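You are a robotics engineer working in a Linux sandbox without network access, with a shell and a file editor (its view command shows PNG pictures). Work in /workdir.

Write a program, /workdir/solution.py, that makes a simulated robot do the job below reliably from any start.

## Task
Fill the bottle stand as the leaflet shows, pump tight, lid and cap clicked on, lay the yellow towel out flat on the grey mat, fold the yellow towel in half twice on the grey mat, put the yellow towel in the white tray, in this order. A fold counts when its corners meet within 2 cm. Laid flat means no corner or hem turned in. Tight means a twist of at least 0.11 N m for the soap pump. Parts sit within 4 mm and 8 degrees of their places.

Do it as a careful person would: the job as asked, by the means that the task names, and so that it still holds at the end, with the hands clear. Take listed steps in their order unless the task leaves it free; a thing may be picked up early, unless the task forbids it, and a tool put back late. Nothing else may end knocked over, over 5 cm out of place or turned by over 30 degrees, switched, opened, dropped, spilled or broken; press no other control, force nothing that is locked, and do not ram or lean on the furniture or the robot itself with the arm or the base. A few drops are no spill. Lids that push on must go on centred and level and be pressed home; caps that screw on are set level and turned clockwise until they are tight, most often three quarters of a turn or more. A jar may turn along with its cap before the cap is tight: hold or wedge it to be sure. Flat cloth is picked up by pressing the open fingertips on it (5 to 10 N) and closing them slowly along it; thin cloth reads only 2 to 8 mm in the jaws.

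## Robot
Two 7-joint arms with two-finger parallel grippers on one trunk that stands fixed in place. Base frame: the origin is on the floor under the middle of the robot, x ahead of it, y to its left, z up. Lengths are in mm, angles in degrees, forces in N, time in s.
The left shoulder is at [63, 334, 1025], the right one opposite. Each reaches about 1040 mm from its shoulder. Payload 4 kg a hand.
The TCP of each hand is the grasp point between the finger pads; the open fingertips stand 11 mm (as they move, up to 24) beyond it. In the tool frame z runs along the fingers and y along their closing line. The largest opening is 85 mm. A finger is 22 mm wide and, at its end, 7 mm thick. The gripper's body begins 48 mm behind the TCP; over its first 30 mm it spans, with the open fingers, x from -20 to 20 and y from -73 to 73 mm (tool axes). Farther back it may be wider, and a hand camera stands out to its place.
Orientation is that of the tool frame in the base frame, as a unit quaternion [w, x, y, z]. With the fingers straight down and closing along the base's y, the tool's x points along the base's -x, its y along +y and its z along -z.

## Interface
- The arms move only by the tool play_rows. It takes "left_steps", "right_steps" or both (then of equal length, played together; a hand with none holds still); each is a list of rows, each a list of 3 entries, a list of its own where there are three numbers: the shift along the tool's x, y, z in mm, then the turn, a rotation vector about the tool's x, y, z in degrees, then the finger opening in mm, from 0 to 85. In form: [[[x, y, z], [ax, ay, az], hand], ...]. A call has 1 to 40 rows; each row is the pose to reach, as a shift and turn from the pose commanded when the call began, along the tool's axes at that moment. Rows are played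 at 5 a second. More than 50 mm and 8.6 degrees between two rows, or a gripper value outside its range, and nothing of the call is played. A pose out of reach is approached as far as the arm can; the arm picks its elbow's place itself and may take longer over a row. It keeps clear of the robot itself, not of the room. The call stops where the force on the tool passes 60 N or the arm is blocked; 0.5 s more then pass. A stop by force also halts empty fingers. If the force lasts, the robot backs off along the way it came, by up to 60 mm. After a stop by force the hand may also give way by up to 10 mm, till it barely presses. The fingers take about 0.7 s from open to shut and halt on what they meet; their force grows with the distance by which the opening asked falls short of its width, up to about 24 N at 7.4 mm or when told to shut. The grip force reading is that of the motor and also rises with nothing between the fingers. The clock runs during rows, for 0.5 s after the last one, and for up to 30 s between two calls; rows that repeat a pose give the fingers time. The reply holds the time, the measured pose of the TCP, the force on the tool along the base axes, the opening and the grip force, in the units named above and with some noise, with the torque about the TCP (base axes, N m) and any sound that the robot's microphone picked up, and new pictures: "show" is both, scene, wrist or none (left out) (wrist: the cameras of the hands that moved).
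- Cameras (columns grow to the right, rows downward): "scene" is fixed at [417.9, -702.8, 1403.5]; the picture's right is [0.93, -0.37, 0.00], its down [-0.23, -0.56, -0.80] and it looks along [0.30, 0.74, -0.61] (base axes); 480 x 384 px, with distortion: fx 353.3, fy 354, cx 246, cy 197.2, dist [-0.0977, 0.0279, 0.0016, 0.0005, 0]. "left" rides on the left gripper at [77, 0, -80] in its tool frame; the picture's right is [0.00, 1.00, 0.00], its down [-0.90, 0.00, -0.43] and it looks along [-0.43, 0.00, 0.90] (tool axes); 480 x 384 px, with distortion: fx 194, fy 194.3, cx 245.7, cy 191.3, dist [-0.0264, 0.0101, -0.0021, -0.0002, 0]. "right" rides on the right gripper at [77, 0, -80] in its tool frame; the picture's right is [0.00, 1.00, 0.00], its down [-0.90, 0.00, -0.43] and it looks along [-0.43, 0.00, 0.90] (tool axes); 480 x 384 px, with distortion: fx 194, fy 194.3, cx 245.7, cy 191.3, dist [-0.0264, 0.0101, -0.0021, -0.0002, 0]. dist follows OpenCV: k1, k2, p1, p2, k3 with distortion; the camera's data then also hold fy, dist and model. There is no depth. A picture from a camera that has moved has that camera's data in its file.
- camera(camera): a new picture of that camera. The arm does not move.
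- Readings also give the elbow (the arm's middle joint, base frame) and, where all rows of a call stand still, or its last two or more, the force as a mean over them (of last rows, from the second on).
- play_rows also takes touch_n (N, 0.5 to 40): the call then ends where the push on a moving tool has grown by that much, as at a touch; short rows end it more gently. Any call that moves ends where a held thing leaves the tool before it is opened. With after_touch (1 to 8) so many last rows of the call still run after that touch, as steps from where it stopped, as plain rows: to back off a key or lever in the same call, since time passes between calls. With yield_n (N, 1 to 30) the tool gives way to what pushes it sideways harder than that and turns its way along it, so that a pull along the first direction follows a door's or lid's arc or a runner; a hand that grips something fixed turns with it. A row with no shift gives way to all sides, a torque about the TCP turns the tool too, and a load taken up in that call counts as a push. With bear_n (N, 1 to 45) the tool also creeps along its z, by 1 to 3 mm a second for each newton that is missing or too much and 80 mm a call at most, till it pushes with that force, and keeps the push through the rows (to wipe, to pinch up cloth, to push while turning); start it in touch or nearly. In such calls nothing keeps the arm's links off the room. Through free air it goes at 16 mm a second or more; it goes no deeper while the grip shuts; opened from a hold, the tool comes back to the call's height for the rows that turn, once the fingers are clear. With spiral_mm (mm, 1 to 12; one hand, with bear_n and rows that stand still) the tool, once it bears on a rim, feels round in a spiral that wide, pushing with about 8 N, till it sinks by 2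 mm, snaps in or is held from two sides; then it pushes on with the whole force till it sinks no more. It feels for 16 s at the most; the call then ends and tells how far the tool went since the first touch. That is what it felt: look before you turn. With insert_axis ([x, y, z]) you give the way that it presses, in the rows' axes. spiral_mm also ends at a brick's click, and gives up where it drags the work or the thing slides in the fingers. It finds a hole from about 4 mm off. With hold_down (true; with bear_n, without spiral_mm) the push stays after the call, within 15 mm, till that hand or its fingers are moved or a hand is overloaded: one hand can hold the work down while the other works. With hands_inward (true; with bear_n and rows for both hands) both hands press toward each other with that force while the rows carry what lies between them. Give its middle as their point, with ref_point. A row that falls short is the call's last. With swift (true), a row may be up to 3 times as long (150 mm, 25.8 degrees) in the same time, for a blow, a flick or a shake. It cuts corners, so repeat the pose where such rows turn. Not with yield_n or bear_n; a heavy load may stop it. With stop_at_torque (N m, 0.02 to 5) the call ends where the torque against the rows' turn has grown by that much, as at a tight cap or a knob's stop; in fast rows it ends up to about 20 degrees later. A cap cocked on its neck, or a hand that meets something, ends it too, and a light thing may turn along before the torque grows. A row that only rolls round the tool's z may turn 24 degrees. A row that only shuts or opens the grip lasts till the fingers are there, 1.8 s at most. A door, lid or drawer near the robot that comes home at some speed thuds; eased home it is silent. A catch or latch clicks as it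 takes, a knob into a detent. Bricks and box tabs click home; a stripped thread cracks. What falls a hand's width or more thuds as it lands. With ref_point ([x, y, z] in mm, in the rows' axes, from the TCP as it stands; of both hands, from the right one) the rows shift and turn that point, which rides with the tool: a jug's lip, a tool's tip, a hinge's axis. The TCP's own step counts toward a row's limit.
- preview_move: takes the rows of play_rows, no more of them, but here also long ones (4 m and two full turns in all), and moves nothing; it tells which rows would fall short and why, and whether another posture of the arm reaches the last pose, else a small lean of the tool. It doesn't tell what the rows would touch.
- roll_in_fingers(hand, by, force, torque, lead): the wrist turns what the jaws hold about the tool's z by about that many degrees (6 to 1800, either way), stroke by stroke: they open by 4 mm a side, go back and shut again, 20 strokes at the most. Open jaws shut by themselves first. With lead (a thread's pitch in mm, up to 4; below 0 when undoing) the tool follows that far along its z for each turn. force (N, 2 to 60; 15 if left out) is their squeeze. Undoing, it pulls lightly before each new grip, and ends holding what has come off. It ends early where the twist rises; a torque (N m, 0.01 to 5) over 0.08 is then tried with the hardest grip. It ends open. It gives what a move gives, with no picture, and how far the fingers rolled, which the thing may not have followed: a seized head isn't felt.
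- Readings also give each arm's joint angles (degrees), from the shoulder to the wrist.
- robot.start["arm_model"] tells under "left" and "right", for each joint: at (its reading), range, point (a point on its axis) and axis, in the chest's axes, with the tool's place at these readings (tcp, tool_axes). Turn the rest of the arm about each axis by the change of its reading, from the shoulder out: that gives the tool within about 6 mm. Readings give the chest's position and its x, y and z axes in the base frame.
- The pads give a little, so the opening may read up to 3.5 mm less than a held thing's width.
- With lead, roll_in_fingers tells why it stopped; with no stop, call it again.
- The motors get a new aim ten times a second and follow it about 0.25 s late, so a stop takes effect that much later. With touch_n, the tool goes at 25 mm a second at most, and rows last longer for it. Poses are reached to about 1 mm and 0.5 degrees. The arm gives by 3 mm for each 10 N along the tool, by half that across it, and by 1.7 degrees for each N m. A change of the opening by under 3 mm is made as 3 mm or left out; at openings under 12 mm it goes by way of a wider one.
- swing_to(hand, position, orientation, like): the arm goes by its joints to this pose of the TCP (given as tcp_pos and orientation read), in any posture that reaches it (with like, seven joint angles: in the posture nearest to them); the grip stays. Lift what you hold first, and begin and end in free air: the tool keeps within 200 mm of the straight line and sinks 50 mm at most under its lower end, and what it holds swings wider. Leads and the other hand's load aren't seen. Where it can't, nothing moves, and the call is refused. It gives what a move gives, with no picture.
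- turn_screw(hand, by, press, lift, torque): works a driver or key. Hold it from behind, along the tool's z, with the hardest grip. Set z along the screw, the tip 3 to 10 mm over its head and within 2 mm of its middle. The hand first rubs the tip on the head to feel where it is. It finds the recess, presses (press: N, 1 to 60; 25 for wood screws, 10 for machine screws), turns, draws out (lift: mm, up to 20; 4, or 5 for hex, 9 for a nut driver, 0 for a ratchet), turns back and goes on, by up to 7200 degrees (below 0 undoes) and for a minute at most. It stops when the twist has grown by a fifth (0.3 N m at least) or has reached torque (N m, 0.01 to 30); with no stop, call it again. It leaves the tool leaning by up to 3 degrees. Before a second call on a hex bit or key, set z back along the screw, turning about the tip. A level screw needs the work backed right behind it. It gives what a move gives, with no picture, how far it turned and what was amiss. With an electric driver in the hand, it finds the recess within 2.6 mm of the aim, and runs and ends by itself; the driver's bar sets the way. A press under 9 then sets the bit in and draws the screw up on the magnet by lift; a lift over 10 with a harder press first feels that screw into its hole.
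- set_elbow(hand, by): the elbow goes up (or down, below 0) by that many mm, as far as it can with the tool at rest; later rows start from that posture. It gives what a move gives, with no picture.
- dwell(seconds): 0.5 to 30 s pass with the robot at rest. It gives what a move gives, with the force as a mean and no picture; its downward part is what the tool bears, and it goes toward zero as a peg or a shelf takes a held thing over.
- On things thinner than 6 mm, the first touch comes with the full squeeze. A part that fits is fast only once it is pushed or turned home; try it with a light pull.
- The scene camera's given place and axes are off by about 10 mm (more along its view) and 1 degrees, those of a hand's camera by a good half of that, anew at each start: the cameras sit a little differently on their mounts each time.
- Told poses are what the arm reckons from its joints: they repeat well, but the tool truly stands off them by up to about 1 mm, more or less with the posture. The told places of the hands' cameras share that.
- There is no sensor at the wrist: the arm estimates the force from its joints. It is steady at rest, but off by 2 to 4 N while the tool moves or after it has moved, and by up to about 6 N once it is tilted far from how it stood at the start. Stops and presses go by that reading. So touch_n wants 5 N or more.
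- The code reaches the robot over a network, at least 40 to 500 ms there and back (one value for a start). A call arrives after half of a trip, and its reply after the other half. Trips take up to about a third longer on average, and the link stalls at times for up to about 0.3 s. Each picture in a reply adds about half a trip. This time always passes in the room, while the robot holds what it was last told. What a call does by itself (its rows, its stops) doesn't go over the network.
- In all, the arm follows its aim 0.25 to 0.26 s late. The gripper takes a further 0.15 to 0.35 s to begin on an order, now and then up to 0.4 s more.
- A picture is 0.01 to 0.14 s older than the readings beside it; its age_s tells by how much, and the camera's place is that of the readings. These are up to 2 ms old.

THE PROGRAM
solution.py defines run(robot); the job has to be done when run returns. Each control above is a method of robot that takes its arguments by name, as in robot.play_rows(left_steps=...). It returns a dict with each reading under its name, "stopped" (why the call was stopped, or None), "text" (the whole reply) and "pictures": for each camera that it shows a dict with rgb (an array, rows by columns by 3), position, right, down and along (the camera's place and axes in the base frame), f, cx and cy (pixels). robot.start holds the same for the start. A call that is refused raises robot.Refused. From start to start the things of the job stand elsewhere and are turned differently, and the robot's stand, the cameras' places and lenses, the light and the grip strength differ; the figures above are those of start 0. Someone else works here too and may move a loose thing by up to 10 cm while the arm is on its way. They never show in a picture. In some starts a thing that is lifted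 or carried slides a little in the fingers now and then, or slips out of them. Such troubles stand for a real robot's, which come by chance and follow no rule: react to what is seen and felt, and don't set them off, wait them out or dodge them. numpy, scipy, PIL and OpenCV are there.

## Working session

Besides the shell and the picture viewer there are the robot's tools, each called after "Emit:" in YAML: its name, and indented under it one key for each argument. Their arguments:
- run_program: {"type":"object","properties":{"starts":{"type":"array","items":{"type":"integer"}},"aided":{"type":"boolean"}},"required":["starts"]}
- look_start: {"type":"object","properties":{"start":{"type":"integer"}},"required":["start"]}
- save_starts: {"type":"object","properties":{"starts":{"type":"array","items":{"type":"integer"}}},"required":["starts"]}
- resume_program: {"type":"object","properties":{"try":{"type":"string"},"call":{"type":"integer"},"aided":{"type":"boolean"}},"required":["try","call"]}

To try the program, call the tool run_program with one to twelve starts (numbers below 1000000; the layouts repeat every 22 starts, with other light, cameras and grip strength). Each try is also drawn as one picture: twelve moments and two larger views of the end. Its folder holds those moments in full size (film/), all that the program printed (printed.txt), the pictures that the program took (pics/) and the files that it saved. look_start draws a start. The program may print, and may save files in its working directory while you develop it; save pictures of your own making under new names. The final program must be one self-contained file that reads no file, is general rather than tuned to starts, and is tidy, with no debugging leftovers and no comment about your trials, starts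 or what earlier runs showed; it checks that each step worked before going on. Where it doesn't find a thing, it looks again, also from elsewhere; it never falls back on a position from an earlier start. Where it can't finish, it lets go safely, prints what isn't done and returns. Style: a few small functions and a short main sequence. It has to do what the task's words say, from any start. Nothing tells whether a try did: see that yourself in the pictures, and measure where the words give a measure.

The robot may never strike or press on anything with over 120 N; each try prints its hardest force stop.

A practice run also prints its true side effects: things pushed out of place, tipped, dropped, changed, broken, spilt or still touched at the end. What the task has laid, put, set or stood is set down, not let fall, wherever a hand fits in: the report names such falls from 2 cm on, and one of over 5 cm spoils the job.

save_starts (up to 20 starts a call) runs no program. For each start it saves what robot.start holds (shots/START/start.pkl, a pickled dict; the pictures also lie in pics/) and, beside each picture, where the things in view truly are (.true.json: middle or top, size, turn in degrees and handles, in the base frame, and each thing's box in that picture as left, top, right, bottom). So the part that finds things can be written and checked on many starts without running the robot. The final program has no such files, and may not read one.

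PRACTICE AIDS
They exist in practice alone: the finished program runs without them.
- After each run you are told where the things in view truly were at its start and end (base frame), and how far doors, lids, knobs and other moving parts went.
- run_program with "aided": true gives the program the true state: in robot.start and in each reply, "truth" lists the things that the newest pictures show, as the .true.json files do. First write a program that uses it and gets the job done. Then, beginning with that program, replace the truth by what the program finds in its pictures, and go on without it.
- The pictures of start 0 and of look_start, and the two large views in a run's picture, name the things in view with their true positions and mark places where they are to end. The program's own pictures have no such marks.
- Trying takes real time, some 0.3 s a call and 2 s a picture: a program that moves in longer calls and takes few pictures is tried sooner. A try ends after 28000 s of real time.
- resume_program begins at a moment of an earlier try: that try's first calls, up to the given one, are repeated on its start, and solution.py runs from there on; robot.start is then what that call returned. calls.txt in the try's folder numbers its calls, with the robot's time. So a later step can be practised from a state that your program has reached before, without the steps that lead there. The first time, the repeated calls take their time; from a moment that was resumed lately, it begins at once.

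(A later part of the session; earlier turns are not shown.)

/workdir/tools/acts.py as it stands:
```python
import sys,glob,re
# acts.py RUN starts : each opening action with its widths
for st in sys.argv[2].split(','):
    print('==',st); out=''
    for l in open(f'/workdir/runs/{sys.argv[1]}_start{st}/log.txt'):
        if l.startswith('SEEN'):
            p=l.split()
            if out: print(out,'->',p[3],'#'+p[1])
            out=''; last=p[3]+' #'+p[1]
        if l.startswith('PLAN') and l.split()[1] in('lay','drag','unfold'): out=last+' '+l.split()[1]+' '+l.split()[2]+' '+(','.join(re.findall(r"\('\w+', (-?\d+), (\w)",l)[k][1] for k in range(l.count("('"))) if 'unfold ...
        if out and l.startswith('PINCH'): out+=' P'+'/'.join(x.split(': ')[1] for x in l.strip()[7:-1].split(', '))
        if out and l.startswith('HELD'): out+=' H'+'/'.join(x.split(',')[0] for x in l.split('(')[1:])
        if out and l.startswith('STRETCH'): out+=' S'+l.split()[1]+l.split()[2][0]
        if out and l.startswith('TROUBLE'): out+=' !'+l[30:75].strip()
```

Emit:
run_program:
  starts: [3,10,13,18,21,5,8,16,25,32,35,54]
  aided: true

```text
start 3: the program ran to its end; ended at 526 s after 245 calls; force stops 0; side effects: none; picture: runs/035_start3/film.png
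truly, at the start (base frame, mm): soap bottle middle [681.0, 643.0, 791.0], turned 97.0 degrees; freshener jar middle [547.0, 464.0, 767.0], turned 97.0 degrees; gargle bottle middle [639.0, 309.0, 784.0], turned -121.0 degrees; soap pump middle [632.0, 415.0, 752.0], turned -64.0 degrees; vented lid middle [557.0, 321.0, 749.0], turned -113.0 degrees; dosing cap middle [671.0, 530.0, 752.0], turned 136.0 degrees; yellow towel middle [937.0, -196.0, 757.0], its own corners [[906.0, -217.0, 743.0], [943.0, -298.0, 744.0], [1008.0, -88.0, 743.0], [791.0, -118.0, 744.0]], 40% lying open; grey mat top [715.0, 90.0, 744.0], turned -90.0 degrees; white tray top [637.0, -268.0, 744.0], turned -94.0 degrees; pump holder middle [658.0, 411.0, 791.0], turned -93.0 degrees; white tray middle [637.0, -268.0, 752.0], turned -94.0 degrees; bottle stand middle [760.0, 413.0, 753.0], turned -90.0 degrees
truly, at the end (base frame, mm): soap bottle middle [681.0, 643.0, 791.0], turned 97.0 degrees; freshener jar middle [547.0, 464.0, 767.0], turned 97.0 degrees; gargle bottle middle [639.0, 309.0, 784.0], turned -121.0 degrees; soap pump middle [632.0, 415.0, 752.0], turned -64.0 degrees; vented lid middle [557.0, 321.0, 749.0], turned -113.0 degrees; dosing cap middle [671.0, 530.0, 752.0], turned 136.0 degrees; yellow towel middle [678.0, 53.0, 750.0], its own corners [[864.0, 153.0, 748.0], [747.0, -120.0, 749.0], [573.0, -50.0, 747.0], [554.0, 206.0, 754.0]], 81% lying open; grey mat top [715.0, 90.0, 744.0], turned -90.0 degrees; white tray top [637.0, -268.0, 744.0], turned -94.0 degrees; pump holder middle [658.0, 411.0, 791.0], turned -93.0 degrees; white tray middle [637.0, -268.0, 752.0], turned -94.0 degrees; bottle stand middle [760.0, 413.0, 753.0], turned -90.0 degrees

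start 10: the program ran to its end; ended at 672 s after 318 calls; force stops 0; side effects: none; picture: runs/035_start10/film.png
truly, at the start (base frame, mm): soap bottle middle [694.0, 632.0, 791.0], turned -168.0 degrees; freshener jar middle [594.0, 623.0, 767.0], turned -23.0 degrees; gargle bottle middle [660.0, 328.0, 784.0], turned -90.0 degrees; soap pump middle [653.0, 480.0, 752.0], turned 164.0 degrees; vented lid middle [560.0, 431.0, 749.0], turned -89.0 degrees; dosing cap middle [572.0, 360.0, 752.0], turned 174.0 degrees; yellow towel middle [917.0, -198.0, 759.0], its own corners [[884.0, -223.0, 743.0], [926.0, -299.0, 743.0], [996.0, -85.0, 745.0], [785.0, -95.0, 749.0]], 37% lying open; grey mat top [715.0, 90.0, 744.0], turned -90.0 degrees; white tray top [645.0, -245.0, 744.0], turned -90.0 degrees; white tray middle [645.0, -245.0, 752.0], turned -90.0 degrees; pump holder middle [652.0, 395.0, 791.0], turned -86.0 degrees
truly, at the end (base frame, mm): soap bottle middle [694.0, 632.0, 791.0], turned -168.0 degrees; freshener jar middle [594.0, 623.0, 767.0], turned -23.0 degrees; gargle bottle middle [660.0, 328.0, 784.0], turned -90.0 degrees; soap pump middle [653.0, 480.0, 752.0], turned 164.0 degrees; vented lid middle [560.0, 431.0, 749.0], turned -89.0 degrees; dosing cap middle [572.0, 360.0, 752.0], turned 174.0 degrees; yellow towel middle [605.0, 143.0, 759.0], its own corners [[734.0, 39.0, 747.0], [665.0, 177.0, 747.0], [464.0, 234.0, 740.0], [494.0, 221.0, 792.0]], 30% lying open; grey mat top [715.0, 90.0, 744.0], turned -90.0 degrees; white tray top [581.0, -161.0, 747.0], turned -90.0 degrees; white tray middle [581.0, -161.0, 755.0], turned -90.0 degrees; pump holder middle [652.0, 395.0, 791.0], turned -86.0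 degrees; bottle stand middle [760.0, 413.0, 753.0], turned -90.0 degrees
Trying again: the fingers missed the towel.

start 13: the program ran to its end; ended at 508 s after 219 calls; force stops 0; side effects: none; picture: runs/035_start13/film.png
truly, at the start (base frame, mm): soap bottle middle [733.0, 566.0, 791.0], turned 163.0 degrees; freshener jar middle [637.0, 527.0, 767.0], turned -73.0 degrees; gargle bottle middle [529.0, 321.0, 784.0], turned -83.0 degrees; soap pump middle [633.0, 380.0, 752.0], turned 160.0 degrees; vented lid middle [535.0, 403.0, 749.0], turned -63.0 degrees; dosing cap middle [544.0, 491.0, 752.0], turned -68.0 degrees; yellow towel middle [917.0, -174.0, 758.0], its own corners [[895.0, -190.0, 743.0], [928.0, -275.0, 745.0], [980.0, -52.0, 745.0], [783.0, -84.0, 747.0]], 37% lying open; grey mat top [715.0, 90.0, 744.0], turned -90.0 degrees; white tray top [634.0, -249.0, 744.0], turned -87.0 degrees; white tray middle [634.0, -249.0, 752.0], turned -87.0 degrees; pump holder middle [672.0, 355.0, 791.0], turned -96.0 degrees
truly, at the end (base frame, mm): soap bottle middle [733.0, 566.0, 791.0], turned 163.0 degrees; freshener jar middle [637.0, 527.0, 767.0], turned -73.0 degrees; gargle bottle middle [529.0, 321.0, 784.0], turned -83.0 degrees; soap pump middle [633.0, 380.0, 752.0], turned 160.0 degrees; vented lid middle [535.0, 403.0, 749.0], turned -63.0 degrees; dosing cap middle [544.0, 491.0, 752.0], turned -68.0 degrees; yellow towel middle [696.0, 74.0, 748.0], its own corners [[837.0, -36.0, 747.0], [863.0, 200.0, 750.0], [553.0, 233.0, 750.0], [537.0, -64.0, 747.0]], 93% lying open; grey mat top [715.0, 90.0, 744.0], turned -90.0 degrees; white tray top [634.0, -249.0, 744.0], turned -87.0 degrees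; pump holder middle [672.0, 355.0, 791.0], turned -96.0 degrees; white tray middle [634.0, -249.0, 752.0], turned -87.0 degrees; bottle stand middle [760.0, 413.0, 753.0], turned -90.0 degrees
Trying again: the corners of the first fold do not meet.
Trying again: the corners of the first fold do not meet.

start 18: the program ran to its end; ended at 542 s after 231 calls; force stops 0; side effects: none; picture: runs/035_start18/film.png
truly, at the start (base frame, mm): soap bottle middle [870.0, -208.0, 791.0], turned 21.0 degrees; freshener jar middle [721.0, -88.0, 767.0], turned 125.0 degrees; gargle bottle middle [628.0, -300.0, 784.0], turned -141.0 degrees; soap pump middle [662.0, -124.0, 752.0], turned -132.0 degrees; vented lid middle [548.0, -178.0, 749.0], turned -21.0 degrees; dosing cap middle [583.0, -250.0, 752.0], turned -177.0 degrees; yellow towel middle [468.0, -842.0, 758.0], its own corners [[424.0, -835.0, 743.0], [402.0, -918.0, 743.0], [593.0, -803.0, 743.0], [414.0, -684.0, 749.0]], 41% lying open; grey mat top [499.0, -513.0, 744.0], turned -135.0 degrees; white tray top [182.0, -719.0, 744.0], turned -138.0 degrees; pump holder middle [679.0, -192.0, 791.0], turned -140.0 degrees; white tray middle [182.0, -719.0, 752.0], turned -138.0 degrees
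truly, at the end (base frame, mm): soap bottle middle [870.0, -208.0, 791.0], turned 21.0 degrees; freshener jar middle [721.0, -88.0, 767.0], turned 125.0 degrees; gargle bottle middle [628.0, -300.0, 784.0], turned -141.0 degrees; soap pump middle [662.0, -124.0, 752.0], turned -132.0 degrees; vented lid middle [548.0, -178.0, 749.0], turned -21.0 degrees; dosing cap middle [583.0, -250.0, 752.0], turned -177.0 degrees; yellow towel middle [450.0, -466.0, 754.0], its own corners [[483.0, -297.0, 758.0], [639.0, -423.0, 747.0], [452.0, -671.0, 747.0], [340.0, -486.0, 747.0]], 69% lying open; grey mat top [499.0, -513.0, 744.0], turned -135.0 degrees; white tray top [182.0, -719.0, 744.0], turned -138.0 degrees; white tray middle [182.0, -719.0, 752.0], turned -138.0 degrees
Trying again: the fingers missed the towel.

start 21: the program ran to its end; ended at 570 s after 237 calls; force stops 0; side effects: none; picture: runs/035_start21/film.png
truly, at the start (base frame, mm): soap bottle middle [703.0, -115.0, 791.0], turned 159.0 degrees; freshener jar middle [627.0, -170.0, 767.0], turned -114.0 degrees; gargle bottle middle [905.0, -186.0, 784.0], turned -131.0 degrees; soap pump middle [739.0, -181.0, 752.0], turned 41.0 degrees; vented lid middle [635.0, -296.0, 749.0], turned -168.0 degrees; dosing cap middle [577.0, -244.0, 752.0], turned 150.0 degrees; yellow towel middle [436.0, -889.0, 759.0], its own corners [[386.0, -865.0, 743.0], [368.0, -952.0, 743.0], [582.0, -913.0, 745.0], [446.0, -743.0, 743.0]], 36% lying open; grey mat top [499.0, -513.0, 744.0], turned -135.0 degrees; white tray top [197.0, -708.0, 744.0], turned -137.0 degrees
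truly, at the end (base frame, mm): soap bottle middle [703.0, -115.0, 791.0], turned 159.0 degrees; freshener jar middle [627.0, -170.0, 767.0], turned -114.0 degrees; gargle bottle middle [905.0, -186.0, 784.0], turned -131.0 degrees; soap pump middle [739.0, -181.0, 752.0], turned 41.0 degrees; vented lid middle [635.0, -296.0, 749.0], turned -168.0 degrees; dosing cap middle [576.0, -244.0, 752.0], turned 151.0 degrees; yellow towel middle [464.0, -513.0, 750.0], its own corners [[445.0, -315.0, 749.0], [278.0, -475.0, 753.0], [479.0, -707.0, 753.0], [666.0, -540.0, 750.0]], 83% lying open; grey mat top [499.0, -513.0, 744.0], turned -135.0 degrees; white tray top [197.0, -708.0, 744.0], turned -137.0 degrees; white tray middle [197.0, -708.0, 752.0], turned -137.0 degrees
Trying again: the fingers missed a layer of the towel.
Trying again: the corners of the first fold do not meet.
Trying again: the corners of the first fold do not meet.

start 5: the program ran to its end; ended at 611 s after 264 calls; force stops 0; side effects: none; picture: runs/035_start5/film.png
truly, at the start (base frame, mm): soap bottle middle [637.0, 380.0, 791.0], turned 61.0 degrees; freshener jar middle [591.0, 291.0, 767.0], turned -81.0 degrees; gargle bottle middle [621.0, 130.0, 784.0], turned -76.0 degrees; soap pump middle [508.0, 372.0, 752.0], turned 103.0 degrees; vented lid middle [541.0, 189.0, 749.0], turned -83.0 degrees; dosing cap middle [539.0, 113.0, 752.0], turned -142.0 degrees; yellow towel middle [944.0, -442.0, 759.0], its own corners [[912.0, -443.0, 743.0], [939.0, -536.0, 743.0], [1068.0, -354.0, 744.0], [847.0, -320.0, 744.0]], 39% lying open; grey mat top [715.0, -110.0, 744.0], turned -90.0 degrees; white tray top [626.0, -435.0, 744.0], turned -91.0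 degrees; pump holder middle [655.0, 210.0, 791.0], turned -90.0 degrees; white tray middle [626.0, -435.0, 752.0], turned -91.0 degrees; bottle stand middle [760.0, 213.0, 753.0], turned -90.0 degrees
truly, at the end (base frame, mm): soap bottle middle [637.0, 380.0, 791.0], turned 61.0 degrees; freshener jar middle [591.0, 291.0, 767.0], turned -81.0 degrees; gargle bottle middle [621.0, 130.0, 784.0], turned -76.0 degrees; vented lid middle [541.0, 189.0, 749.0], turned -83.0 degrees; dosing cap middle [539.0, 113.0, 752.0], turned -142.0 degrees; yellow towel middle [673.0, -99.0, 752.0], its own corners [[609.0, -80.0, 749.0], [565.0, 43.0, 747.0], [685.0, -13.0, 747.0], [837.0, -239.0, 758.0]], 68% lying open; grey mat top [715.0, -110.0, 744.0], turned -90.0 degrees; white tray top [626.0, -435.0, 744.0], turned -91.0 degrees; white tray middle [626.0, -435.0, 752.0], turned -91.0 degrees; pump holder middle [655.0, 210.0, 791.0], turned -90.0 degrees
Trying again: a move stopped: stopped in row 14 (right hand): the held thing left the tool; the commanded pose is now the measured one.

start 8: the program ran to its end; ended at 515 s after 206 calls; force stops 0; side effects: none; picture: runs/035_start8/film.png
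truly, at the start (base frame, mm): soap bottle middle [655.0, 498.0, 791.0], turned -90.0 degrees; freshener jar middle [569.0, 585.0, 767.0], turned -96.0 degrees; gargle bottle middle [630.0, 341.0, 784.0], turned -102.0 degrees; soap pump middle [487.0, 556.0, 752.0], turned 155.0 degrees; vented lid middle [567.0, 498.0, 749.0], turned -141.0 degrees; dosing cap middle [536.0, 361.0, 752.0], turned -123.0 degrees; yellow towel middle [943.0, -196.0, 760.0], its own corners [[909.0, -218.0, 743.0], [985.0, -288.0, 743.0], [978.0, -51.0, 744.0], [808.0, -168.0, 743.0]], 35% lying open; grey mat top [715.0, 90.0, 744.0], turned -90.0 degrees; white tray top [637.0, -283.0, 744.0], turned -88.0 degrees; white tray middle [637.0, -283.0, 752.0], turned -88.0 degrees
truly, at the end (base frame, mm): soap bottle middle [655.0, 498.0, 791.0], turned -90.0 degrees; freshener jar middle [569.0, 585.0, 767.0], turned -96.0 degrees; gargle bottle middle [630.0, 341.0, 784.0], turned -102.0 degrees; soap pump middle [487.0, 556.0, 752.0], turned 155.0 degrees; vented lid middle [567.0, 498.0, 749.0], turned -141.0 degrees; dosing cap middle [536.0, 361.0, 752.0], turned -123.0 degrees; yellow towel middle [633.0, -279.0, 757.0], its own corners [[712.0, -208.0, 762.0], [707.0, -211.0, 754.0], [703.0, -204.0, 748.0], [694.0, -203.0, 768.0]], 26% lying open; grey mat top [715.0, 90.0, 744.0], turned -90.0 degrees; white tray top [637.0, -283.0, 744.0], turned -88.0 degrees; white tray middle [637.0, -283.0, 752.0], turned -88.0 degrees; pump holder middle [655.0, 410.0, 791.0], turned -90.0 degrees
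Trying again: a move stopped: out of reach.

start 16: the program ran to its end; ended at 510 s after 226 calls; force stops 0; side effects: none; picture: runs/035_start16/film.png
truly, at the start (base frame, mm): soap bottle middle [646.0, 610.0, 791.0], turned -53.0 degrees; freshener jar middle [560.0, 464.0, 767.0], turned -85.0 degrees; gargle bottle middle [682.0, 491.0, 784.0], turned -82.0 degrees; soap pump middle [649.0, 333.0, 759.0], turned 47.0 degrees; vented lid middle [544.0, 585.0, 749.0], turned -47.0 degrees; dosing cap middle [534.0, 382.0, 752.0], turned -116.0 degrees; yellow towel middle [901.0, -219.0, 758.0], its own corners [[878.0, -246.0, 743.0], [927.0, -320.0, 744.0], [959.0, -92.0, 745.0], [749.0, -146.0, 744.0]], 36% lying open; grey mat top [715.0, 90.0, 744.0], turned -90.0 degrees; white tray top [625.0, -278.0, 744.0], turned -89.0 degrees; pump holder middle [655.0, 410.0, 791.0], turned -90.0 degrees; bottle stand middle [760.0, 413.0, 753.0], turned -90.0 degrees; white tray middle [625.0, -278.0, 752.0], turned -89.0 degrees
truly, at the end (base frame, mm): soap bottle middle [646.0, 610.0, 791.0], turned -53.0 degrees; freshener jar middle [560.0, 464.0, 767.0], turned -85.0 degrees; gargle bottle middle [682.0, 491.0, 784.0], turned -82.0 degrees; soap pump middle [649.0, 333.0, 759.0], turned 47.0 degrees; vented lid middle [544.0, 585.0, 749.0], turned -47.0 degrees; dosing cap middle [534.0, 382.0, 752.0], turned -116.0 degrees; yellow towel middle [615.0, -268.0, 758.0], its own corners [[676.0, -183.0, 748.0], [679.0, -192.0, 753.0], [680.0, -188.0, 758.0], [659.0, -185.0, 762.0]], 25% lying open; grey mat top [715.0, 90.0, 744.0], turned -90.0 degrees; white tray top [625.0, -278.0, 744.0], turned -89.0 degrees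; white tray middle [625.0, -278.0, 752.0], turned -89.0 degrees; pump holder middle [655.0, 410.0, 791.0], turned -90.0 degrees
Trying again: the corners of the first fold do not meet.

start 25: the program ran to its end; ended at 478 s after 224 calls; force stops 0; side effects: none; picture: runs/035_start25/film.png
truly, at the start (base frame, mm): soap bottle middle [681.0, 643.0, 791.0], turned 97.0 degrees; freshener jar middle [547.0, 464.0, 767.0], turned 97.0 degrees; gargle bottle middle [639.0, 309.0, 784.0], turned -121.0 degrees; soap pump middle [632.0, 415.0, 752.0], turned -64.0 degrees; vented lid middle [557.0, 321.0, 749.0], turned -113.0 degrees; dosing cap middle [671.0, 530.0, 752.0], turned 136.0 degrees; yellow towel middle [937.0, -196.0, 757.0], its own corners [[906.0, -217.0, 743.0], [943.0, -298.0, 744.0], [1008.0, -88.0, 743.0], [791.0, -118.0, 744.0]], 40% lying open; grey mat top [715.0, 90.0, 744.0], turned -90.0 degrees; white tray top [637.0, -268.0, 744.0], turned -94.0 degrees; white tray middle [637.0, -268.0, 752.0], turned -94.0 degrees; pump holder middle [658.0, 411.0, 791.0], turned -93.0 degrees; bottle stand middle [760.0, 413.0, 753.0], turned -90.0 degrees
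truly, at the end (base frame, mm): soap bottle middle [681.0, 643.0, 791.0], turned 97.0 degrees; freshener jar middle [547.0, 464.0, 767.0], turned 97.0 degrees; gargle bottle middle [639.0, 309.0, 784.0], turned -121.0 degrees; soap pump middle [632.0, 415.0, 752.0], turned -64.0 degrees; vented lid middle [557.0, 321.0, 749.0], turned -113.0 degrees; dosing cap middle [671.0, 530.0, 752.0], turned 136.0 degrees; yellow towel middle [628.0, -264.0, 760.0], its own corners [[672.0, -194.0, 769.0], [697.0, -188.0, 747.0], [698.0, -181.0, 759.0], [699.0, -186.0, 766.0]], 24% lying open; grey mat top [715.0, 90.0, 744.0], turned -90.0 degrees; white tray top [637.0, -268.0, 744.0], turned -94.0 degrees; white tray middle [637.0, -268.0, 752.0], turned -94.0 degrees; pump holder middle [658.0, 411.0, 791.0], turned -93.0 degrees
Trying again: the corners of the first fold do not meet.

start 32: the program ran to its end; ended at 531 s after 254 calls; force stops 0; side effects: none; picture: runs/035_start32/film.png
truly, at the start (base frame, mm): soap bottle middle [694.0, 632.0, 791.0], turned -168.0 degrees; freshener jar middle [594.0, 623.0, 767.0], turned -23.0 degrees; gargle bottle middle [660.0, 328.0, 784.0], turned -90.0 degrees; soap pump middle [653.0, 480.0, 752.0], turned 164.0 degrees; vented lid middle [560.0, 431.0, 749.0], turned -89.0 degrees; dosing cap middle [572.0, 360.0, 752.0], turned 174.0 degrees; yellow towel middle [917.0, -198.0, 759.0], its own corners [[884.0, -223.0, 743.0], [926.0, -299.0, 743.0], [996.0, -85.0, 745.0], [785.0, -95.0, 749.0]], 37% lying open; grey mat top [715.0, 90.0, 744.0], turned -90.0 degrees; white tray top [645.0, -245.0, 744.0], turned -90.0 degrees; white tray middle [645.0, -245.0, 752.0], turned -90.0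 degrees; pump holder middle [652.0, 395.0, 791.0], turned -86.0 degrees; bottle stand middle [760.0, 413.0, 753.0], turned -90.0 degrees
truly, at the end (base frame, mm): soap bottle middle [694.0, 632.0, 791.0], turned -168.0 degrees; freshener jar middle [594.0, 623.0, 767.0], turned -23.0 degrees; gargle bottle middle [660.0, 328.0, 784.0], turned -90.0 degrees; soap pump middle [653.0, 480.0, 752.0], turned 164.0 degrees; vented lid middle [560.0, 431.0, 749.0], turned -89.0 degrees; dosing cap middle [572.0, 360.0, 752.0], turned 174.0 degrees; yellow towel middle [785.0, 78.0, 750.0], its own corners [[860.0, -72.0, 748.0], [863.0, -77.0, 761.0], [846.0, 235.0, 763.0], [845.0, 241.0, 747.0]], 50% lying open; grey mat top [715.0, 90.0, 744.0], turned -90.0 degrees; white tray top [645.0, -245.0, 744.0], turned -90.0 degrees; bottle stand middle [760.0, 413.0, 753.0], turned -90.0 degrees; pump holder middle [652.0, 395.0, 791.0], turned -86.0 degrees; leaflet middle [941.0, 505.0, 873.0], turned -92.0 degrees

start 35: the program ran to its end; ended at 702 s after 332 calls; force stops 0; side effects: none; picture: runs/035_start35/film.png
truly, at the start (base frame, mm): soap bottle middle [732.0, 566.0, 791.0], turned 163.0 degrees; freshener jar middle [636.0, 527.0, 767.0], turned -73.0 degrees; gargle bottle middle [529.0, 321.0, 784.0], turned -83.0 degrees; soap pump middle [633.0, 380.0, 752.0], turned 160.0 degrees; vented lid middle [535.0, 403.0, 749.0], turned -63.0 degrees; dosing cap middle [544.0, 491.0, 752.0], turned -68.0 degrees; yellow towel middle [917.0, -173.0, 758.0], its own corners [[895.0, -190.0, 743.0], [928.0, -275.0, 745.0], [980.0, -51.0, 745.0], [783.0, -84.0, 747.0]], 37% lying open; grey mat top [715.0, 90.0, 744.0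], turned -90.0 degrees; white tray top [634.0, -249.0, 744.0], turned -87.0 degrees; pump holder middle [672.0, 355.0, 791.0], turned -96.0 degrees; white tray middle [634.0, -249.0, 752.0], turned -87.0 degrees
truly, at the end (base frame, mm): soap bottle middle [732.0, 566.0, 791.0], turned 163.0 degrees; freshener jar middle [636.0, 527.0, 767.0], turned -73.0 degrees; gargle bottle middle [529.0, 321.0, 784.0], turned -83.0 degrees; soap pump middle [633.0, 380.0, 752.0], turned 160.0 degrees; vented lid middle [535.0, 403.0, 749.0], turned -63.0 degrees; dosing cap middle [544.0, 491.0, 752.0], turned -68.0 degrees; yellow towel middle [643.0, 130.0, 753.0], its own corners [[744.0, 307.0, 743.0], [540.0, 192.0, 756.0], [556.0, -51.0, 753.0], [549.0, 216.0, 747.0]], 48% lying open; grey mat top [715.0, 90.0, 744.0], turned -90.0 degrees; white tray top [634.0, -249.0, 744.0], turned -87.0 degrees; pump holder middle [672.0, 355.0, 791.0], turned -96.0 degrees; white tray middle [634.0, -249.0, 752.0], turned -87.0 degrees; bottle stand middle [760.0, 413.0, 753.0], turned -90.0 degrees

start 54: the program ran to its end; ended at 524 s after 214 calls; force stops 0; side effects: none; picture: runs/035_start54/film.png
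truly, at the start (base frame, mm): soap bottle middle [695.0, 632.0, 791.0], turned -168.0 degrees; freshener jar middle [594.0, 623.0, 767.0], turned -24.0 degrees; gargle bottle middle [660.0, 328.0, 784.0], turned -90.0 degrees; soap pump middle [653.0, 480.0, 752.0], turned 164.0 degrees; vented lid middle [560.0, 431.0, 749.0], turned -89.0 degrees; dosing cap middle [572.0, 360.0, 752.0], turned 174.0 degrees; yellow towel middle [917.0, -198.0, 759.0], its own corners [[883.0, -223.0, 743.0], [926.0, -299.0, 743.0], [996.0, -85.0, 745.0], [785.0, -95.0, 749.0]], 37% lying open; grey mat top [715.0, 90.0, 744.0], turned -90.0 degrees; white tray top [645.0, -245.0, 744.0], turned -90.0 degrees; white tray middle [645.0, -245.0, 752.0], turned -90.0 degrees
truly, at the end (base frame, mm): soap bottle middle [695.0, 632.0, 791.0], turned -168.0 degrees; freshener jar middle [594.0, 623.0, 767.0], turned -24.0 degrees; gargle bottle middle [660.0, 328.0, 784.0], turned -90.0 degrees; soap pump middle [653.0, 480.0, 752.0], turned 164.0 degrees; vented lid middle [560.0, 431.0, 749.0], turned -89.0 degrees; dosing cap middle [572.0, 360.0, 752.0], turned 174.0 degrees; yellow towel middle [708.0, 71.0, 747.0], its own corners [[570.0, -92.0, 747.0], [858.0, -81.0, 747.0], [848.0, 226.0, 753.0], [557.0, 227.0, 747.0]], 99% lying open; grey mat top [715.0, 90.0, 744.0], turned -90.0 degrees; white tray top [645.0, -245.0, 744.0], turned -90.0 degrees; white tray middle [645.0, -245.0, 752.0], turned -90.0 degrees; pump holder middle [652.0, 395.0, 791.0], turned -86.0 degrees; bottle stand middle [760.0, 413.0, 753.0], turned -90.0 degrees
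Trying again: the corners of the first fold do not meet.
Trying again: the corners of the first fold do not meet.
```

```bash
cd /workdir && python3 tools/fb.py 035 2>&1 | cut -c1-220 | head -220
```

```text
== 3 .41 D.98 .49 
  F1 X #81 t167 w4.5/4.5 h4.5/3.8 aim[-4,10] res[[-2,8],[4,-2]] got[[0,10],[9,-1]] fix[-5,8] .27 
  FQ #96 t199 w7.7 S21 seen 20 [[0,8],[19,9],[3,11]]  .26 
  FS #106 t219 w7.7 S21 seen None [[0,8],[19,9],[3,11]]  .19 
  FT #121 t251 w13.6 S28 seen 19 [[-6,2],[21,-7],[8,-2]] off[-22,12] .20 U.19 U.26 U.50 L.48 D.34 D.43 D.44 L.83 TIME t=526.0
== 5 .41 D.80 L1.03 .51 
  F1 H #96 t220 w4.9/4.9 h4.9/4.9 aim[-4,10] res[[4,12],[-4,8]] got[[1,13],[4,8]] fix[-6,9] .27 
  FQ #111 t255 w10.4 S15 seen 14 [[8,-1],[2,3],[-7,2]]  .26 
  FS #125 t285 w10.4 S15 seen None [[8,-1],[2,3],[-7,1]]  .21 
  FT #139 t317 w18.4 S17 seen 16 [[7,-7],[5,-6],[-9,-7]] off[14,10] .22 U.51 L.46 L.40 L!a move stopped: stopped in row 14 (right .25 L.44 D.71 TIME t=610.2
== 8 .37 D.71 L.76 L!a move stopped: out of reach .76 L.80 L.92 L1.01 .50 
  F1 C #166 t425 w3.6/4.3 h3.6/4.3 aim[-4,10] res[[-2,9],[0,-1]] got[[-2,11],[6,0]] fix[-2,10] .27 
  FQ #181 t459 w8.4 S16 seen 20 [[1,4],[8,5],[-8,10]]  .26 
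  FS #191 t480 w8.4 S17 seen None [[-1,3],[5,5],[-11,11]]  .21 
  FT #206 t514 w17.6 S19 seen 21 [[4,-7],[9,-4],[-9,1]] off[-3,3] TIME t=514.4
== 10 .38 D.99 L1.02 .51 
  F1 H #97 t211 w4.4/4.0 h4.4/4.0 aim[-4,10] res[[-1,12],[0,6]] got[[-1,13],[4,5]] fix[-4,8] .27 
  FQ #112 t244 w7.7 S17 seen 14 [[7,2],[16,8],[6,6]]  .26 
  FS #122 t267 w7.7 S18 seen None [[7,2],[17,6],[4,8]]  .20 
  FT #137 t300 w16.1 S14 seen 16 [[-6,-3],[5,3],[-9,7]] off[-10,7] .21 U.16 U.28 U.28 D.24 D!the fingers missed the towel .27 D.41 L.43 L.34 D.29 TIME t=671.4
== 13 .37 D1.00 .50 
  F1 C #80 t172 w4.9/4.9 h4.9/4.3 aim[-4,10] res[[4,8],[20,-6]] got[[5,8],[20,-5]] fix[-2,6] .51 L.78 L1.02 .50 
  F1 C #158 t353 w4.3/4.9 h4.3/4.1 aim[-6,5] res[[-10,13],[-6,5]] got[[-9,14],[-7,4]] fix[-1,6] .52 L.49 L.81 L.96 TIME t=508.1
== 16 .37 D.75 L1.03 .51 
  F1 D #97 t211 w4.5/3.8 h4.5/3.8 aim[-4,10] res[[5,12],[3,5]] got[[-2,-27],[7,3]] fix[0,7] .52 L.44 L.78 L1.01 .49 
  F1 D #186 t421 w3.8/3.8 h3.8/3.8 aim[-3,10] res[[-8,10],[-5,3]] got[[-9,12],[1,6]] fix[1,6] .25 
  FQ #201 t455 w6.6 S17 seen 21 [[4,-2],[7,3],[-9,8]]  .26 
  FS #211 t478 w6.6 S20 seen None [[2,-1],[5,2],[-14,9]]  .19 
  FT #226 t510 w15.7 S21 seen 23 [[2,-9],[3,-6],[-17,1]] off[-10,10] TIME t=509.6
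== 18 .43 D.98 .50 
  F1 D #64 t140 w6.0/4.0 h5.5/4.0 aim[-4,10] res[[-2,16],[0,15]] got[[-2,18],[3,15]] fix[-1,6] .25 
  FQ #79 t173 w7.6 S16 seen 12 [[16,1],[9,4],[6,6]]  .26 
  FS #88 t194 w7.6 S16 seen None [[15,2],[9,5],[7,7]]  .19 
  FT #104 t235 w18.0 S19 seen 21 [[15,-10],[5,-3],[-2,0]] off[-3,6] .19 U.50 L!the fingers missed the towel .47 L.44 L.83 L.97 L.71 TIME t=541.8
== 21 .38 D.99 !the fingers missed a layer of the towel .97 L1.03 .51 
  F1 X #103 t233 w4.3/3.9 h2.7/3.9 aim[-4,10] res[[0,21],[-4,4]] got[[-2,21],[-5,3]] fix[-5,5] .52 L.48 L.47 L.95 L.98 .50 
  F1 X #216 t517 w3.5/3.9 h3.1/3.9 aim[-3,14] res[[-10,16],[-31,16]] got[[-10,14],[-29,16]] fix[-2,19] .52 L.85 TIME t=569.2
== 25 .41 D.99 .50 
  F1 X #80 t164 w4.5/4.8 h4.5/3.9 aim[-4,10] res[[-3,11],[-5,2]] got[[-1,12],[-6,4]] fix[-1,7] .51 L.81 L1.02 L1.03 .51 
  F1 X #176 t379 w3.9/4.5 h3.9/4.5 aim[-4,14] res[[-2,11],[8,4]] got[[0,14],[12,5]] fix[-2,6] .26 
  FQ #191 t412 w6.7 S25 seen 29 [[5,12],[12,4],[-11,-5]]  .26 
  FS #205 t439 w6.7 S26 seen None [[5,12],[10,5],[-14,-3]]  .19 
  FT #224 t477 w13.7 S29 seen 78 [[3,6],[3,1],[-26,2]] off[-9,4] TIME t=477.4
== 32 .37 D1.00 .49 
  F1 H #80 t162 w4.4/4.4 h4.4/4.4 aim[-4,10] res[[0,9],[10,-3]] got[[1,10],[14,-5]] fix[-2,3] .26 
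  FQ #95 t193 w8.0 S17 seen 18 [[-2,14],[9,15],[-6,13]]  .25 
  FS #105 t216 w8.0 S17 seen None [[-2,15],[8,16],[-7,15]]  .20 
  FT #120 t250 w16.0 S16 seen 20 [[-7,11],[4,5],[-11,12]] off[-14,14] .20 U.18 U.26 U.50 L.92 L1.03 .51 
  F1 D #247 t515 w4.0/4.0 h4.0/4.0 aim[-4,7] res[[4,10],[3,4]] got[[5,12],[6,6]] fix[-3,8] !the fingers missed a layer of the towel TIME t=531.4
== 35 .38 D.99 .50 
  F1 C #79 t160 w4.8/4.4 h4.4/4.4 aim[-4,10] res[[2,10],[1,2]] got[[4,10],[5,3]] fix[1,6] .25 
  FQ #94 t192 w10.8 S12 seen 15 [[4,3],[6,8],[-4,4]]  .25 
  FS #104 t213 w10.8 S13 seen None [[3,5],[6,9],[-6,5]]  .21 
  FT #119 t244 w15.6 S13 seen 13 [[6,-3],[13,0],[2,-1]] off[2,10] .22 U.51 L.36 D.32 D.45 L.50 L.49 L.48 L.48 L.47 L.48 TIME t=702.0
== 54 .37 D.99 .50 
  F1 D #80 t185 w5.0/6.3 h5.0/6.3 aim[-4,10] res[[2,10],[16,0]] got[[4,11],[17,1]] fix[2,5] .51 L.81 L1.02 .51 
  F1 D #153 t363 w5.9/4.3 h5.0/4.3 aim[-5,6] res[[0,14],[-6,8]] got[[1,15],[-7,7]] fix[0,7] .52 L.90 L.90 L1.01 TIME t=523.8
```

```bash
cd /workdir && python3 tools/acts.py 035 3 5 10 13 16 18 21 25 32 35 54 2>&1 | cut -c1-200 | head -150
```

```text
== 3
0.41 #39 drag 1.06 F P3.8 H3.8 -> 0.98 #51
0.20 #125 unfold 0.39  P11.2 P2.8 P0.0 P0.0 -> 0.19 #150
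0.19 #150 unfold 0.39  P9.1 H8.0 -> 0.26 #162
0.26 #162 unfold 0.48  P6.6 H6.3 -> 0.50 #173
0.50 #173 lay 4.1 T,T P4.9/3.8 H4.9/3.8 S3F H4.9/3.8 -> 0.48 #190
0.48 #190 drag 0.94 T P3.8 H3.8 -> 0.34 #202
0.34 #202 drag 0.56 T P6.3 H5.9 -> 0.43 #216
0.43 #216 drag 0.89 T P4.9 H4.9 -> 0.44 #228
0.44 #228 lay 2.21 T,T P3.5/6.3 H3.1/5.2 S45.0T H2.8/5.2 -> 0.83 #245
```

```bash
cd /workdir && sed -n 254,472p dev/m_towel.py
```

```text
        tray, spread = self.tray, [10, 10, 0.01, 0.01, 0.01, 5]
        if tray.p is None or fit(tray, self.latest, spread, reaches=(6, 3, 2))[0] < 0.5:
            for target in self.mat.at(np.array([-80, 80, -80]), np.array([-350, -420, -520]) * self.side):
                rests = [(R, self.top - MAT_THICKNESS) for R, _ in tray.rests(0)]
                if find(tray, self.views(target), frame(target, 0).grid(400, 6.0), rests, [], spread, (10, 4, 2)) > 0.3:
                    break
            else:
                raise Trouble("the white tray is not to be seen")
        self.walls.p, self.walls.R = tray.p, tray.R
        report_tray(self)

    def close_view(self, hand, point):
        return look(hand, point, hand.bearing(point), 15, 200, self.top + 105)

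    def close_corner(self, hand, corner):
        """A corner of the outline as a close view shows it."""
        cloth = Cloth([self.close_view(hand, corner)], frame(self.mat.p + 3 * UP, heading(self.mat.R[:, 0])), self.tray)
        if cloth.area < 3000 or norm(cloth.ring - corner).min() > 30:
            raise Trouble("the towel has moved")
        return min((found.p for found in cloth.corners if norm(found.p - corner) < 20), key=lambda p: norm(p - corner), default=corner)

    def layers(self, quad, k, height):
        """The top layer's corner and those that peep out below it, at the first or second corner that bounds the folded towel."""
        hand = self.rig.nearest(quad[k])
        self.stow(self.rig.other(hand))
        return layer_corners(self.close_view(hand, quad[k]), at_height(quad[k], self.top + height), level(quad[3 - k] - quad[k]), level(quad[1 - k] - quad[k]))

    # Handling

    def rate(self, plan, apart=True):
        """How well the arms can follow a plan: 1 is with ease, under 0 not at all."""
        poses = {hand: [(tips_at(at_height(pinch.point, self.top + 3), pinch.axes, pinch.opening), pinch.axes), *way] for hand, (pinch, way) in plan.items()}
        scores = [4 * hand.ease(p, R, 25) for hand in plan for p, R in poses[hand]]
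        if min(scores) > 0:
            for hand, (pinch, _) in plan.items():
                points = np.concatenate([hand_points(p, R, 10 if k else pinch.opening) for k, (p, R) in enumerate(poses[hand])])
                scores += [(body.gap(points) - 4) / 20 for body in self.obstacles]
            for pair in zip(*(poses.get(hand, repeat(hand.rest)) for hand in self.rig.hands)) if apart else []:
                scores.append((cdist(*(hand.spine(*pose) for hand, pose in zip(self.rig.hands, pair))).min() - 120) / 60)
                scores += [(cdist(*(hand_points(*pose, 44) for pose in pair)).min() - 30) / 60] if norm(pair[0][0] - pair[1][0]) < 400 else []
        tilt = max(angle_between(R[:, 2], -UP) for hand in plan for _, R in (poses[hand][0], poses[hand][-1]))
        return min(scores) if min(scores) <= 0 else min(0.4, *scores) * (1 - tilt / 100)

    def slide_fingers(self, hand, pinch, start, end):
        """Rows that shut or open the fingers from one width to another about the inner one, the outer one keeping down on the mat."""
        inner = np.sign(pinch.sweep @ pinch.axes[:, 1])

        def tip(R, width):
            return inner * width / 2 * R[:, 1] + bool(pinch.thick) * tip_length(width) * R[:, 2]

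        steps = int(abs(end - start) / 6 + 1) if pinch.thick else 4 if inner else 1
        widths = np.linspace(start, end, steps + 1)[1:] if pinch.thick or not inner else start * np.array([0.78, 0.56, 0.34, 0])
        slants = [slant_for(width, pinch.thick, pinch.most) - np.degrees(np.arcsin(inner * hand.R[2, 1])) for width in widths]
        axes = [lean(heading(inner * hand.R[:, 1]), np.clip(slant, -8 * k, 8 * k)) @ hand.R for k, slant in enumerate(slants, 1)]
        rows = [(hand.p + tip(hand.R, start) - tip(R, width), R, width * (width > max(12, pinch.thick))) for R, width in zip(axes, widths)]
        return rows + rows[-1:] * (3 if inner else 1)

    def nip(self, pinches, force=8, height=3):
        """Presses the open fingers on the cloth, shuts them and lifts a little."""
        self.rig.follow({hand: [(tips_at(point + height * UP, R, opening), R, None)] for hand, (point, R, opening, *_) in pinches.items()}, step=15)
        for hand, pinch in pinches.items():
            rows = [(hand.p, hand.R, pinch.opening)] * int(3 + height / 5) + self.slide_fingers(hand, pinch, pinch.opening, pinch.thick)
            self.rig.play({hand: rows}, bear_n=force, insert_axis=(-UP @ hand.R).tolist())
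            log('SHUT', (hand.p + tip_length(hand.read("width")) * hand.R[:, 2])[2] - self.top, np.degrees(np.arcsin(hand.R[2, 1])), hand.read("width"))
        self.rig.play({hand: [(hand.p + lift * UP, hand.R, 0) for lift in (8, 16, 16)] for hand in pinches})
        log('PINCH', {hand.name: float(hand.read("width")) for hand in pinches})

    def pinch(self, plan, force=8, height=3):
        """Takes the hands to the cloth and pinches it; tells the least that one of them holds."""
        rig = self.rig
        self.stow(*(hand for hand in rig.hands if hand not in plan or len(plan) > 1 and norm(hand.p - plan[rig.other(hand)][0].point) < 350))
        for hand, ((point, R, opening, *_), _) in plan.items():
            rig.fly(hand, tips_at(point + 45 * UP, R, opening), R, opening, self.top + 170)
        self.nip({hand: pinch for hand, (pinch, _) in plan.items()}, force, height)
        return min(hand.read("width") for hand in plan)

    def grab(self, plan, least=2, most=99, force=8, height=3):
        """Pinches the cloth for a lift; a hand that holds too little or too much tries again with another opening or slant."""
        self.pinch(plan, force, height)
        for hand, (pinch, _) in plan.items():
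            for _ in range(3):
                thin = hand.read("width") <= least
                if not thin and hand.read("width") < most - 1.4 * (not pinch.sweep.any()):
                    break
                if pinch.sweep.any():
                    slant = min(0, pinch.most + (2 if thin else -2.5))
                    pinch = pinch._replace(axes=lean(heading(pinch.sweep), slant - pinch.most) @ pinch.axes, most=slant, opening=pinch.opening + 6 * thin)
                else:
                    pinch = pinch._replace(opening=max(28, pinch.opening + (9 if thin else -8)))
                self.rig.play({hand: [(hand.p - 8 * UP, hand.R, pinch.opening)] * 4})
                self.rig.go(hand, tips_at(pinch.point + 40 * UP, pinch.axes, pinch.opening), pinch.axes, step=15)
                self.nip({hand: pinch}, force, height)
        if min(hand.read("width") for hand in plan) < 2:
            raise Trouble("the fingers missed the towel")

    def carry(self, ways):
        self.rig.follow({hand: [(p, R, 0) for p, R in way] for hand, way in ways.items()}, step=28)
        log('HELD', {hand.name: (float(hand.read("width")), hand.read("ft_force").tolist()) for hand in ways})
        if min(hand.read("width") for hand in ways) < 1.5:
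            raise Trouble("the towel has slipped out of the fingers")

    def release(self, plan, opening, away=0 * UP):
        """Opens the fingers, low over the table, and draws them off the cloth; raised hands first go back."""
        if min(hand.p[2] for hand in plan) > self.top + 70:
            back = {hand: [(*way[0], None), (at_height(way[0][0], self.top + 60), None, None)] for hand, (_, way) in plan.items()}
            self.rig.play(self.rig.tracks(back, 28.0, 7.0))
        self.rig.play({hand: [(hand.p + abs(hand.R[2, 1]) * opening / 2 * UP, hand.R, opening)] * 5 for hand in plan})
        if len(plan) > 1 and away.any():
            self.rig.play({hand: [(hand.p + share * 23 * away, hand.R, opening + share * 46) for share in (0.33, 0.67, 1, 1, 1, 1)] for hand in plan})
            return self.withdraw(plan, away, ((6, 20), (12, 45), (12, 70)))
        self.withdraw(plan, away)

    def withdraw(self, hands, away=0 * UP, steps=((15, 2), (35, 7), (45, 35), (45, 70))):
        ways = {hand: [hand.p + run * away + rise * UP for run, rise in steps] for hand in hands}
        self.rig.play(self.rig.tracks({hand: [(p, hand.within_reach(p, hand.R), None) for p in way] for hand, way in ways.items()}, 40.0, 7.0))

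    # Laying out

    def lay_plan(self, edge, way, hands, doubled):
        """Lifts the towel by both ends of an edge and lays it down so that it reaches out that way from the hands."""
        start, twist = frame(edge.ends.mean(0), heading(edge.inward)), wrap(heading(way) - heading(edge.inward))
        down = descent(self.spot.p - SIDE / 2 * way, way, SIDE - 30, 30)
        steps = [(start.p + (down[0] - start.p) * (0.25, 0.25, 0.4), 0.2), (start.p + (down[0] - start.p) * (0.6, 0.6, 0.8), 0.6),
                 *((p, 1) for p in down)]

        @lru_cache(None)
        def part(number, side):
            hand, aside, azimuth = hands[number], start.local(edge.ends[number])[1], heading(edge.inward) + side
            across, sideways, along = abs(side) == 90, doubled and side % 180 == 0, -np.sign(aside) * start.R[:, 1]
            depth, inset = (34, 16) if across else (24, 40) if sideways else (26, 26)
            held = np.array([depth, aside - np.sign(aside) * inset, 0])
            if across:
                pinch = pinch_across(hand, start.place(held), edge.inward, side, most=-2 * doubled)
            elif sideways:
                pinch = pinch_across(hand, start.place(held), along, azimuth - heading(along), 50, most=-2)
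            else:
                pinch = pinch_at(hand, start.place(held), azimuth)
            plan = {hand: (pinch, held_way(hand, [(p + turn(share * twist * UP) @ start.R @ held, aim(azimuth + share * twist)) for p, share in steps]))}
            return plan if self.rate(plan, False) > 0.03 else None

        cost = {90: 0.5 * doubled, -90: 0.5 * doubled + 0.1, -45: 1, 135: 1.1, 45: 2, -135: 2.1, 0: 2.6 * (not doubled), 180: 2.6 * (not doubled) + 0.1}
        for sides in sorted(product(cost, repeat=2), key=lambda sides: cost[sides[0]] + cost[sides[1]]):
            parts = part(0, sides[0]), part(1, -sides[1])
            if all(parts) and self.rate({**parts[0], **parts[1]}) > 0.03:
                return {**parts[0], **parts[1]}
        return None

    def drag_plan(self, corner, hand, aside, deeper, peel):
        """Draws the towel by a corner across the mat, lifting it clear first where it lies in the way."""
        end, way = self.spot.at(-122, 122 * self.side), self.spot.R @ unit([1, -self.side, 0])
        point, twist = corner.p + (36 + deeper) * corner.inward, wrap(heading(way) - heading(corner.inward))
        pinch = pinch_across(hand, point + 14 * corner.inward, corner.inward, aside, 56) if peel else pinch_at(hand, point, hand.bearing(point) + aside, 48)
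        if (point - end) @ way < 250 or abs(twist) > 80:
            return {hand: (pinch, hung_way(hand, pinch, descent(end, way, 390, 0), 0))}
        steps = [(point + 30 * UP, 0), (point + (end - point) * 0.4 + 105 * UP, 7), (end + 8 * way + 45 * UP, 11), (end - 8 * way + 25 * UP, 11), (end + 9 * UP, 11)]
        return {hand: (pinch, held_way(hand, [(p, aim(heading(pinch.axes[:, 0]) + turned)) for p, turned in steps]))}

    def choices(self, cloth, known, peel):
        """Ways to open the towel out: their worth, the places that they take hold of, the slack between those, and how to plan them."""
        on_mat = abs(self.mat.local(cloth.middle)[:2]).max() < 230
        for edge, azimuth in product(known + cloth.edges() if on_mat else [], range(0, 360, 90)):
            way = self.spot.R @ toward(azimuth)
            twist, first = angle_between(way, edge.inward), cross(UP, unit(way + edge.inward))
            hands = sorted(self.rig.hands, key=lambda hand: -hand.shoulder @ first)
            if twist < 105:
                yield 1 + edge.score - twist / 600 + 0.1 * way @ self.spot.R[:, 0], edge.ends, edge.slack, partial(self.lay_plan, edge, way, hands, peel)
        for corner, hand, aside, deeper in product(cloth.corners, self.rig.hands, (0, 45, -45, 90, -90), (0, 12, 24, 36)):
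            toward_mat = 0 if on_mat else 0.4 * corner.inward @ self.spot.R @ unit([1, -self.side, 0])
            worth = corner.score + toward_mat - abs(aside) / 600 - deeper / 150 - norm(corner.p - hand.shoulder) / 4000
            yield worth, [corner.p], 0, partial(self.drag_plan, corner, hand, aside, deeper, False)
            if peel and abs(aside) == 90 and not deeper:
                yield worth + 0.4, [corner.p], 0, partial(self.drag_plan, corner, hand, aside, deeper, True)

    def lay(self, plan, slack):
        """Lifts the pinched edge, draws it taut, lets it stop swinging and lays the towel down."""
        self.carry({hand: way[:3] for hand, (_, way) in plan.items()})
        first, second = plan
        apart, slack = level(first.p - second.p), np.clip(slack + 3, 0, 45)
        taut = {hand: [(hand.p + side * slack / 2 * apart, None, 0)] + [(None, None, 0)] * 4 for hand, side in zip(plan, (1, -1))}
        stop = self.rig.play(self.rig.tracks(taut, 3.0, 7.0), touch_n=5)
        log('STRETCH', slack, bool(stop), [(hand.p - way[2][0]).round().tolist() for hand, (_, way) in plan.items()], [hand.read("ft_force").tolist() for hand in plan])
        self.carry({hand: [(p + ((hand.p - way[2][0]) @ apart) * apart, R) for p, R in way[3:]] for hand, (_, way) in plan.items()})

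    def unfold(self):
        """Takes the upper layers of the twice folded towel by their free edge and lays it out halved."""
        quarter, plans = self.cloth.bounds(self.quarter), []
        inward = level(quarter[3] - quarter[0])
        for hand, side, azimuth in product(self.rig.hands, (90, -90), range(0, 360, 90)):
            way, pinch = self.spot.R @ toward(azimuth), pinch_across(hand, quarter[:2].mean(0) + 42 * inward, inward, side, 52, most=-3)
            twist = wrap(heading(way) - heading(inward))
            plan = {hand: (pinch, hung_way(hand, pinch, descent(self.spot.p - 115 * way, way, 265, 20), twist))}
            own = turn(twist * UP) @ level(quarter[0] - quarter[1])
            laid = np.array([self.spot.p + 75 * across * own + 150 * along * way for across, along in ((1, -1), (1, 1), (-1, 1), (-1, -1))])
            plans.append((self.rate(plan) - 0.1 * own @ self.spot.R[:, 0] - abs(twist) / 3000, plan, laid))
        worth, plan, laid = max(plans, key=itemgetter(0))
        log('PLAN unfold', worth, self.rate(plan), [h.name for h in plan], [c[:2].round().tolist() for c in laid[:2]])
        with suppress(Trouble):
            self.grab(plan, 5.3, 11, 6, 16)
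            self.half, self.quarter, self.where = laid, halved(laid[[1, 2, 3, 0]]), self.spot.p
            self.carry({hand: way for hand, (_, way) in plan.items()})
        self.release(plan, 44)

    def open_out(self, cloth, known, liked, spurned, peel):
        """Does the best of the moves that open the towel out; gives the places where the hands let go of it, if it worked, and took it."""
        def rank(choice):
            return sum(worth * (norm(p - q) < 45) for p in choice[1] for worth, places in ((0.3, spurned), (-0.5, liked)) for q in places) - choice[0]

        for worth, places, slack, make in sorted(self.choices(cloth, known, peel), key=rank):
            plan = make()
            if plan and self.rate(plan) > 0.03:
                break
        else:
            raise Trouble("no corner of the towel is within reach")
        log('PLAN', 'lay' if len(plan) > 1 else 'drag', worth, self.rate(plan), [p[:2].round().tolist() for p in places],
            [(h.name, round(heading(pinch.axes[:, 0])), bool(pinch.sweep.any()), way[-1][0].round().tolist()) for h, (pinch, way) in plan.items()])
        ends = []
        try:
            self.grab(plan, most=6.4 if peel else 99)
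            self.where = self.spot.p
```

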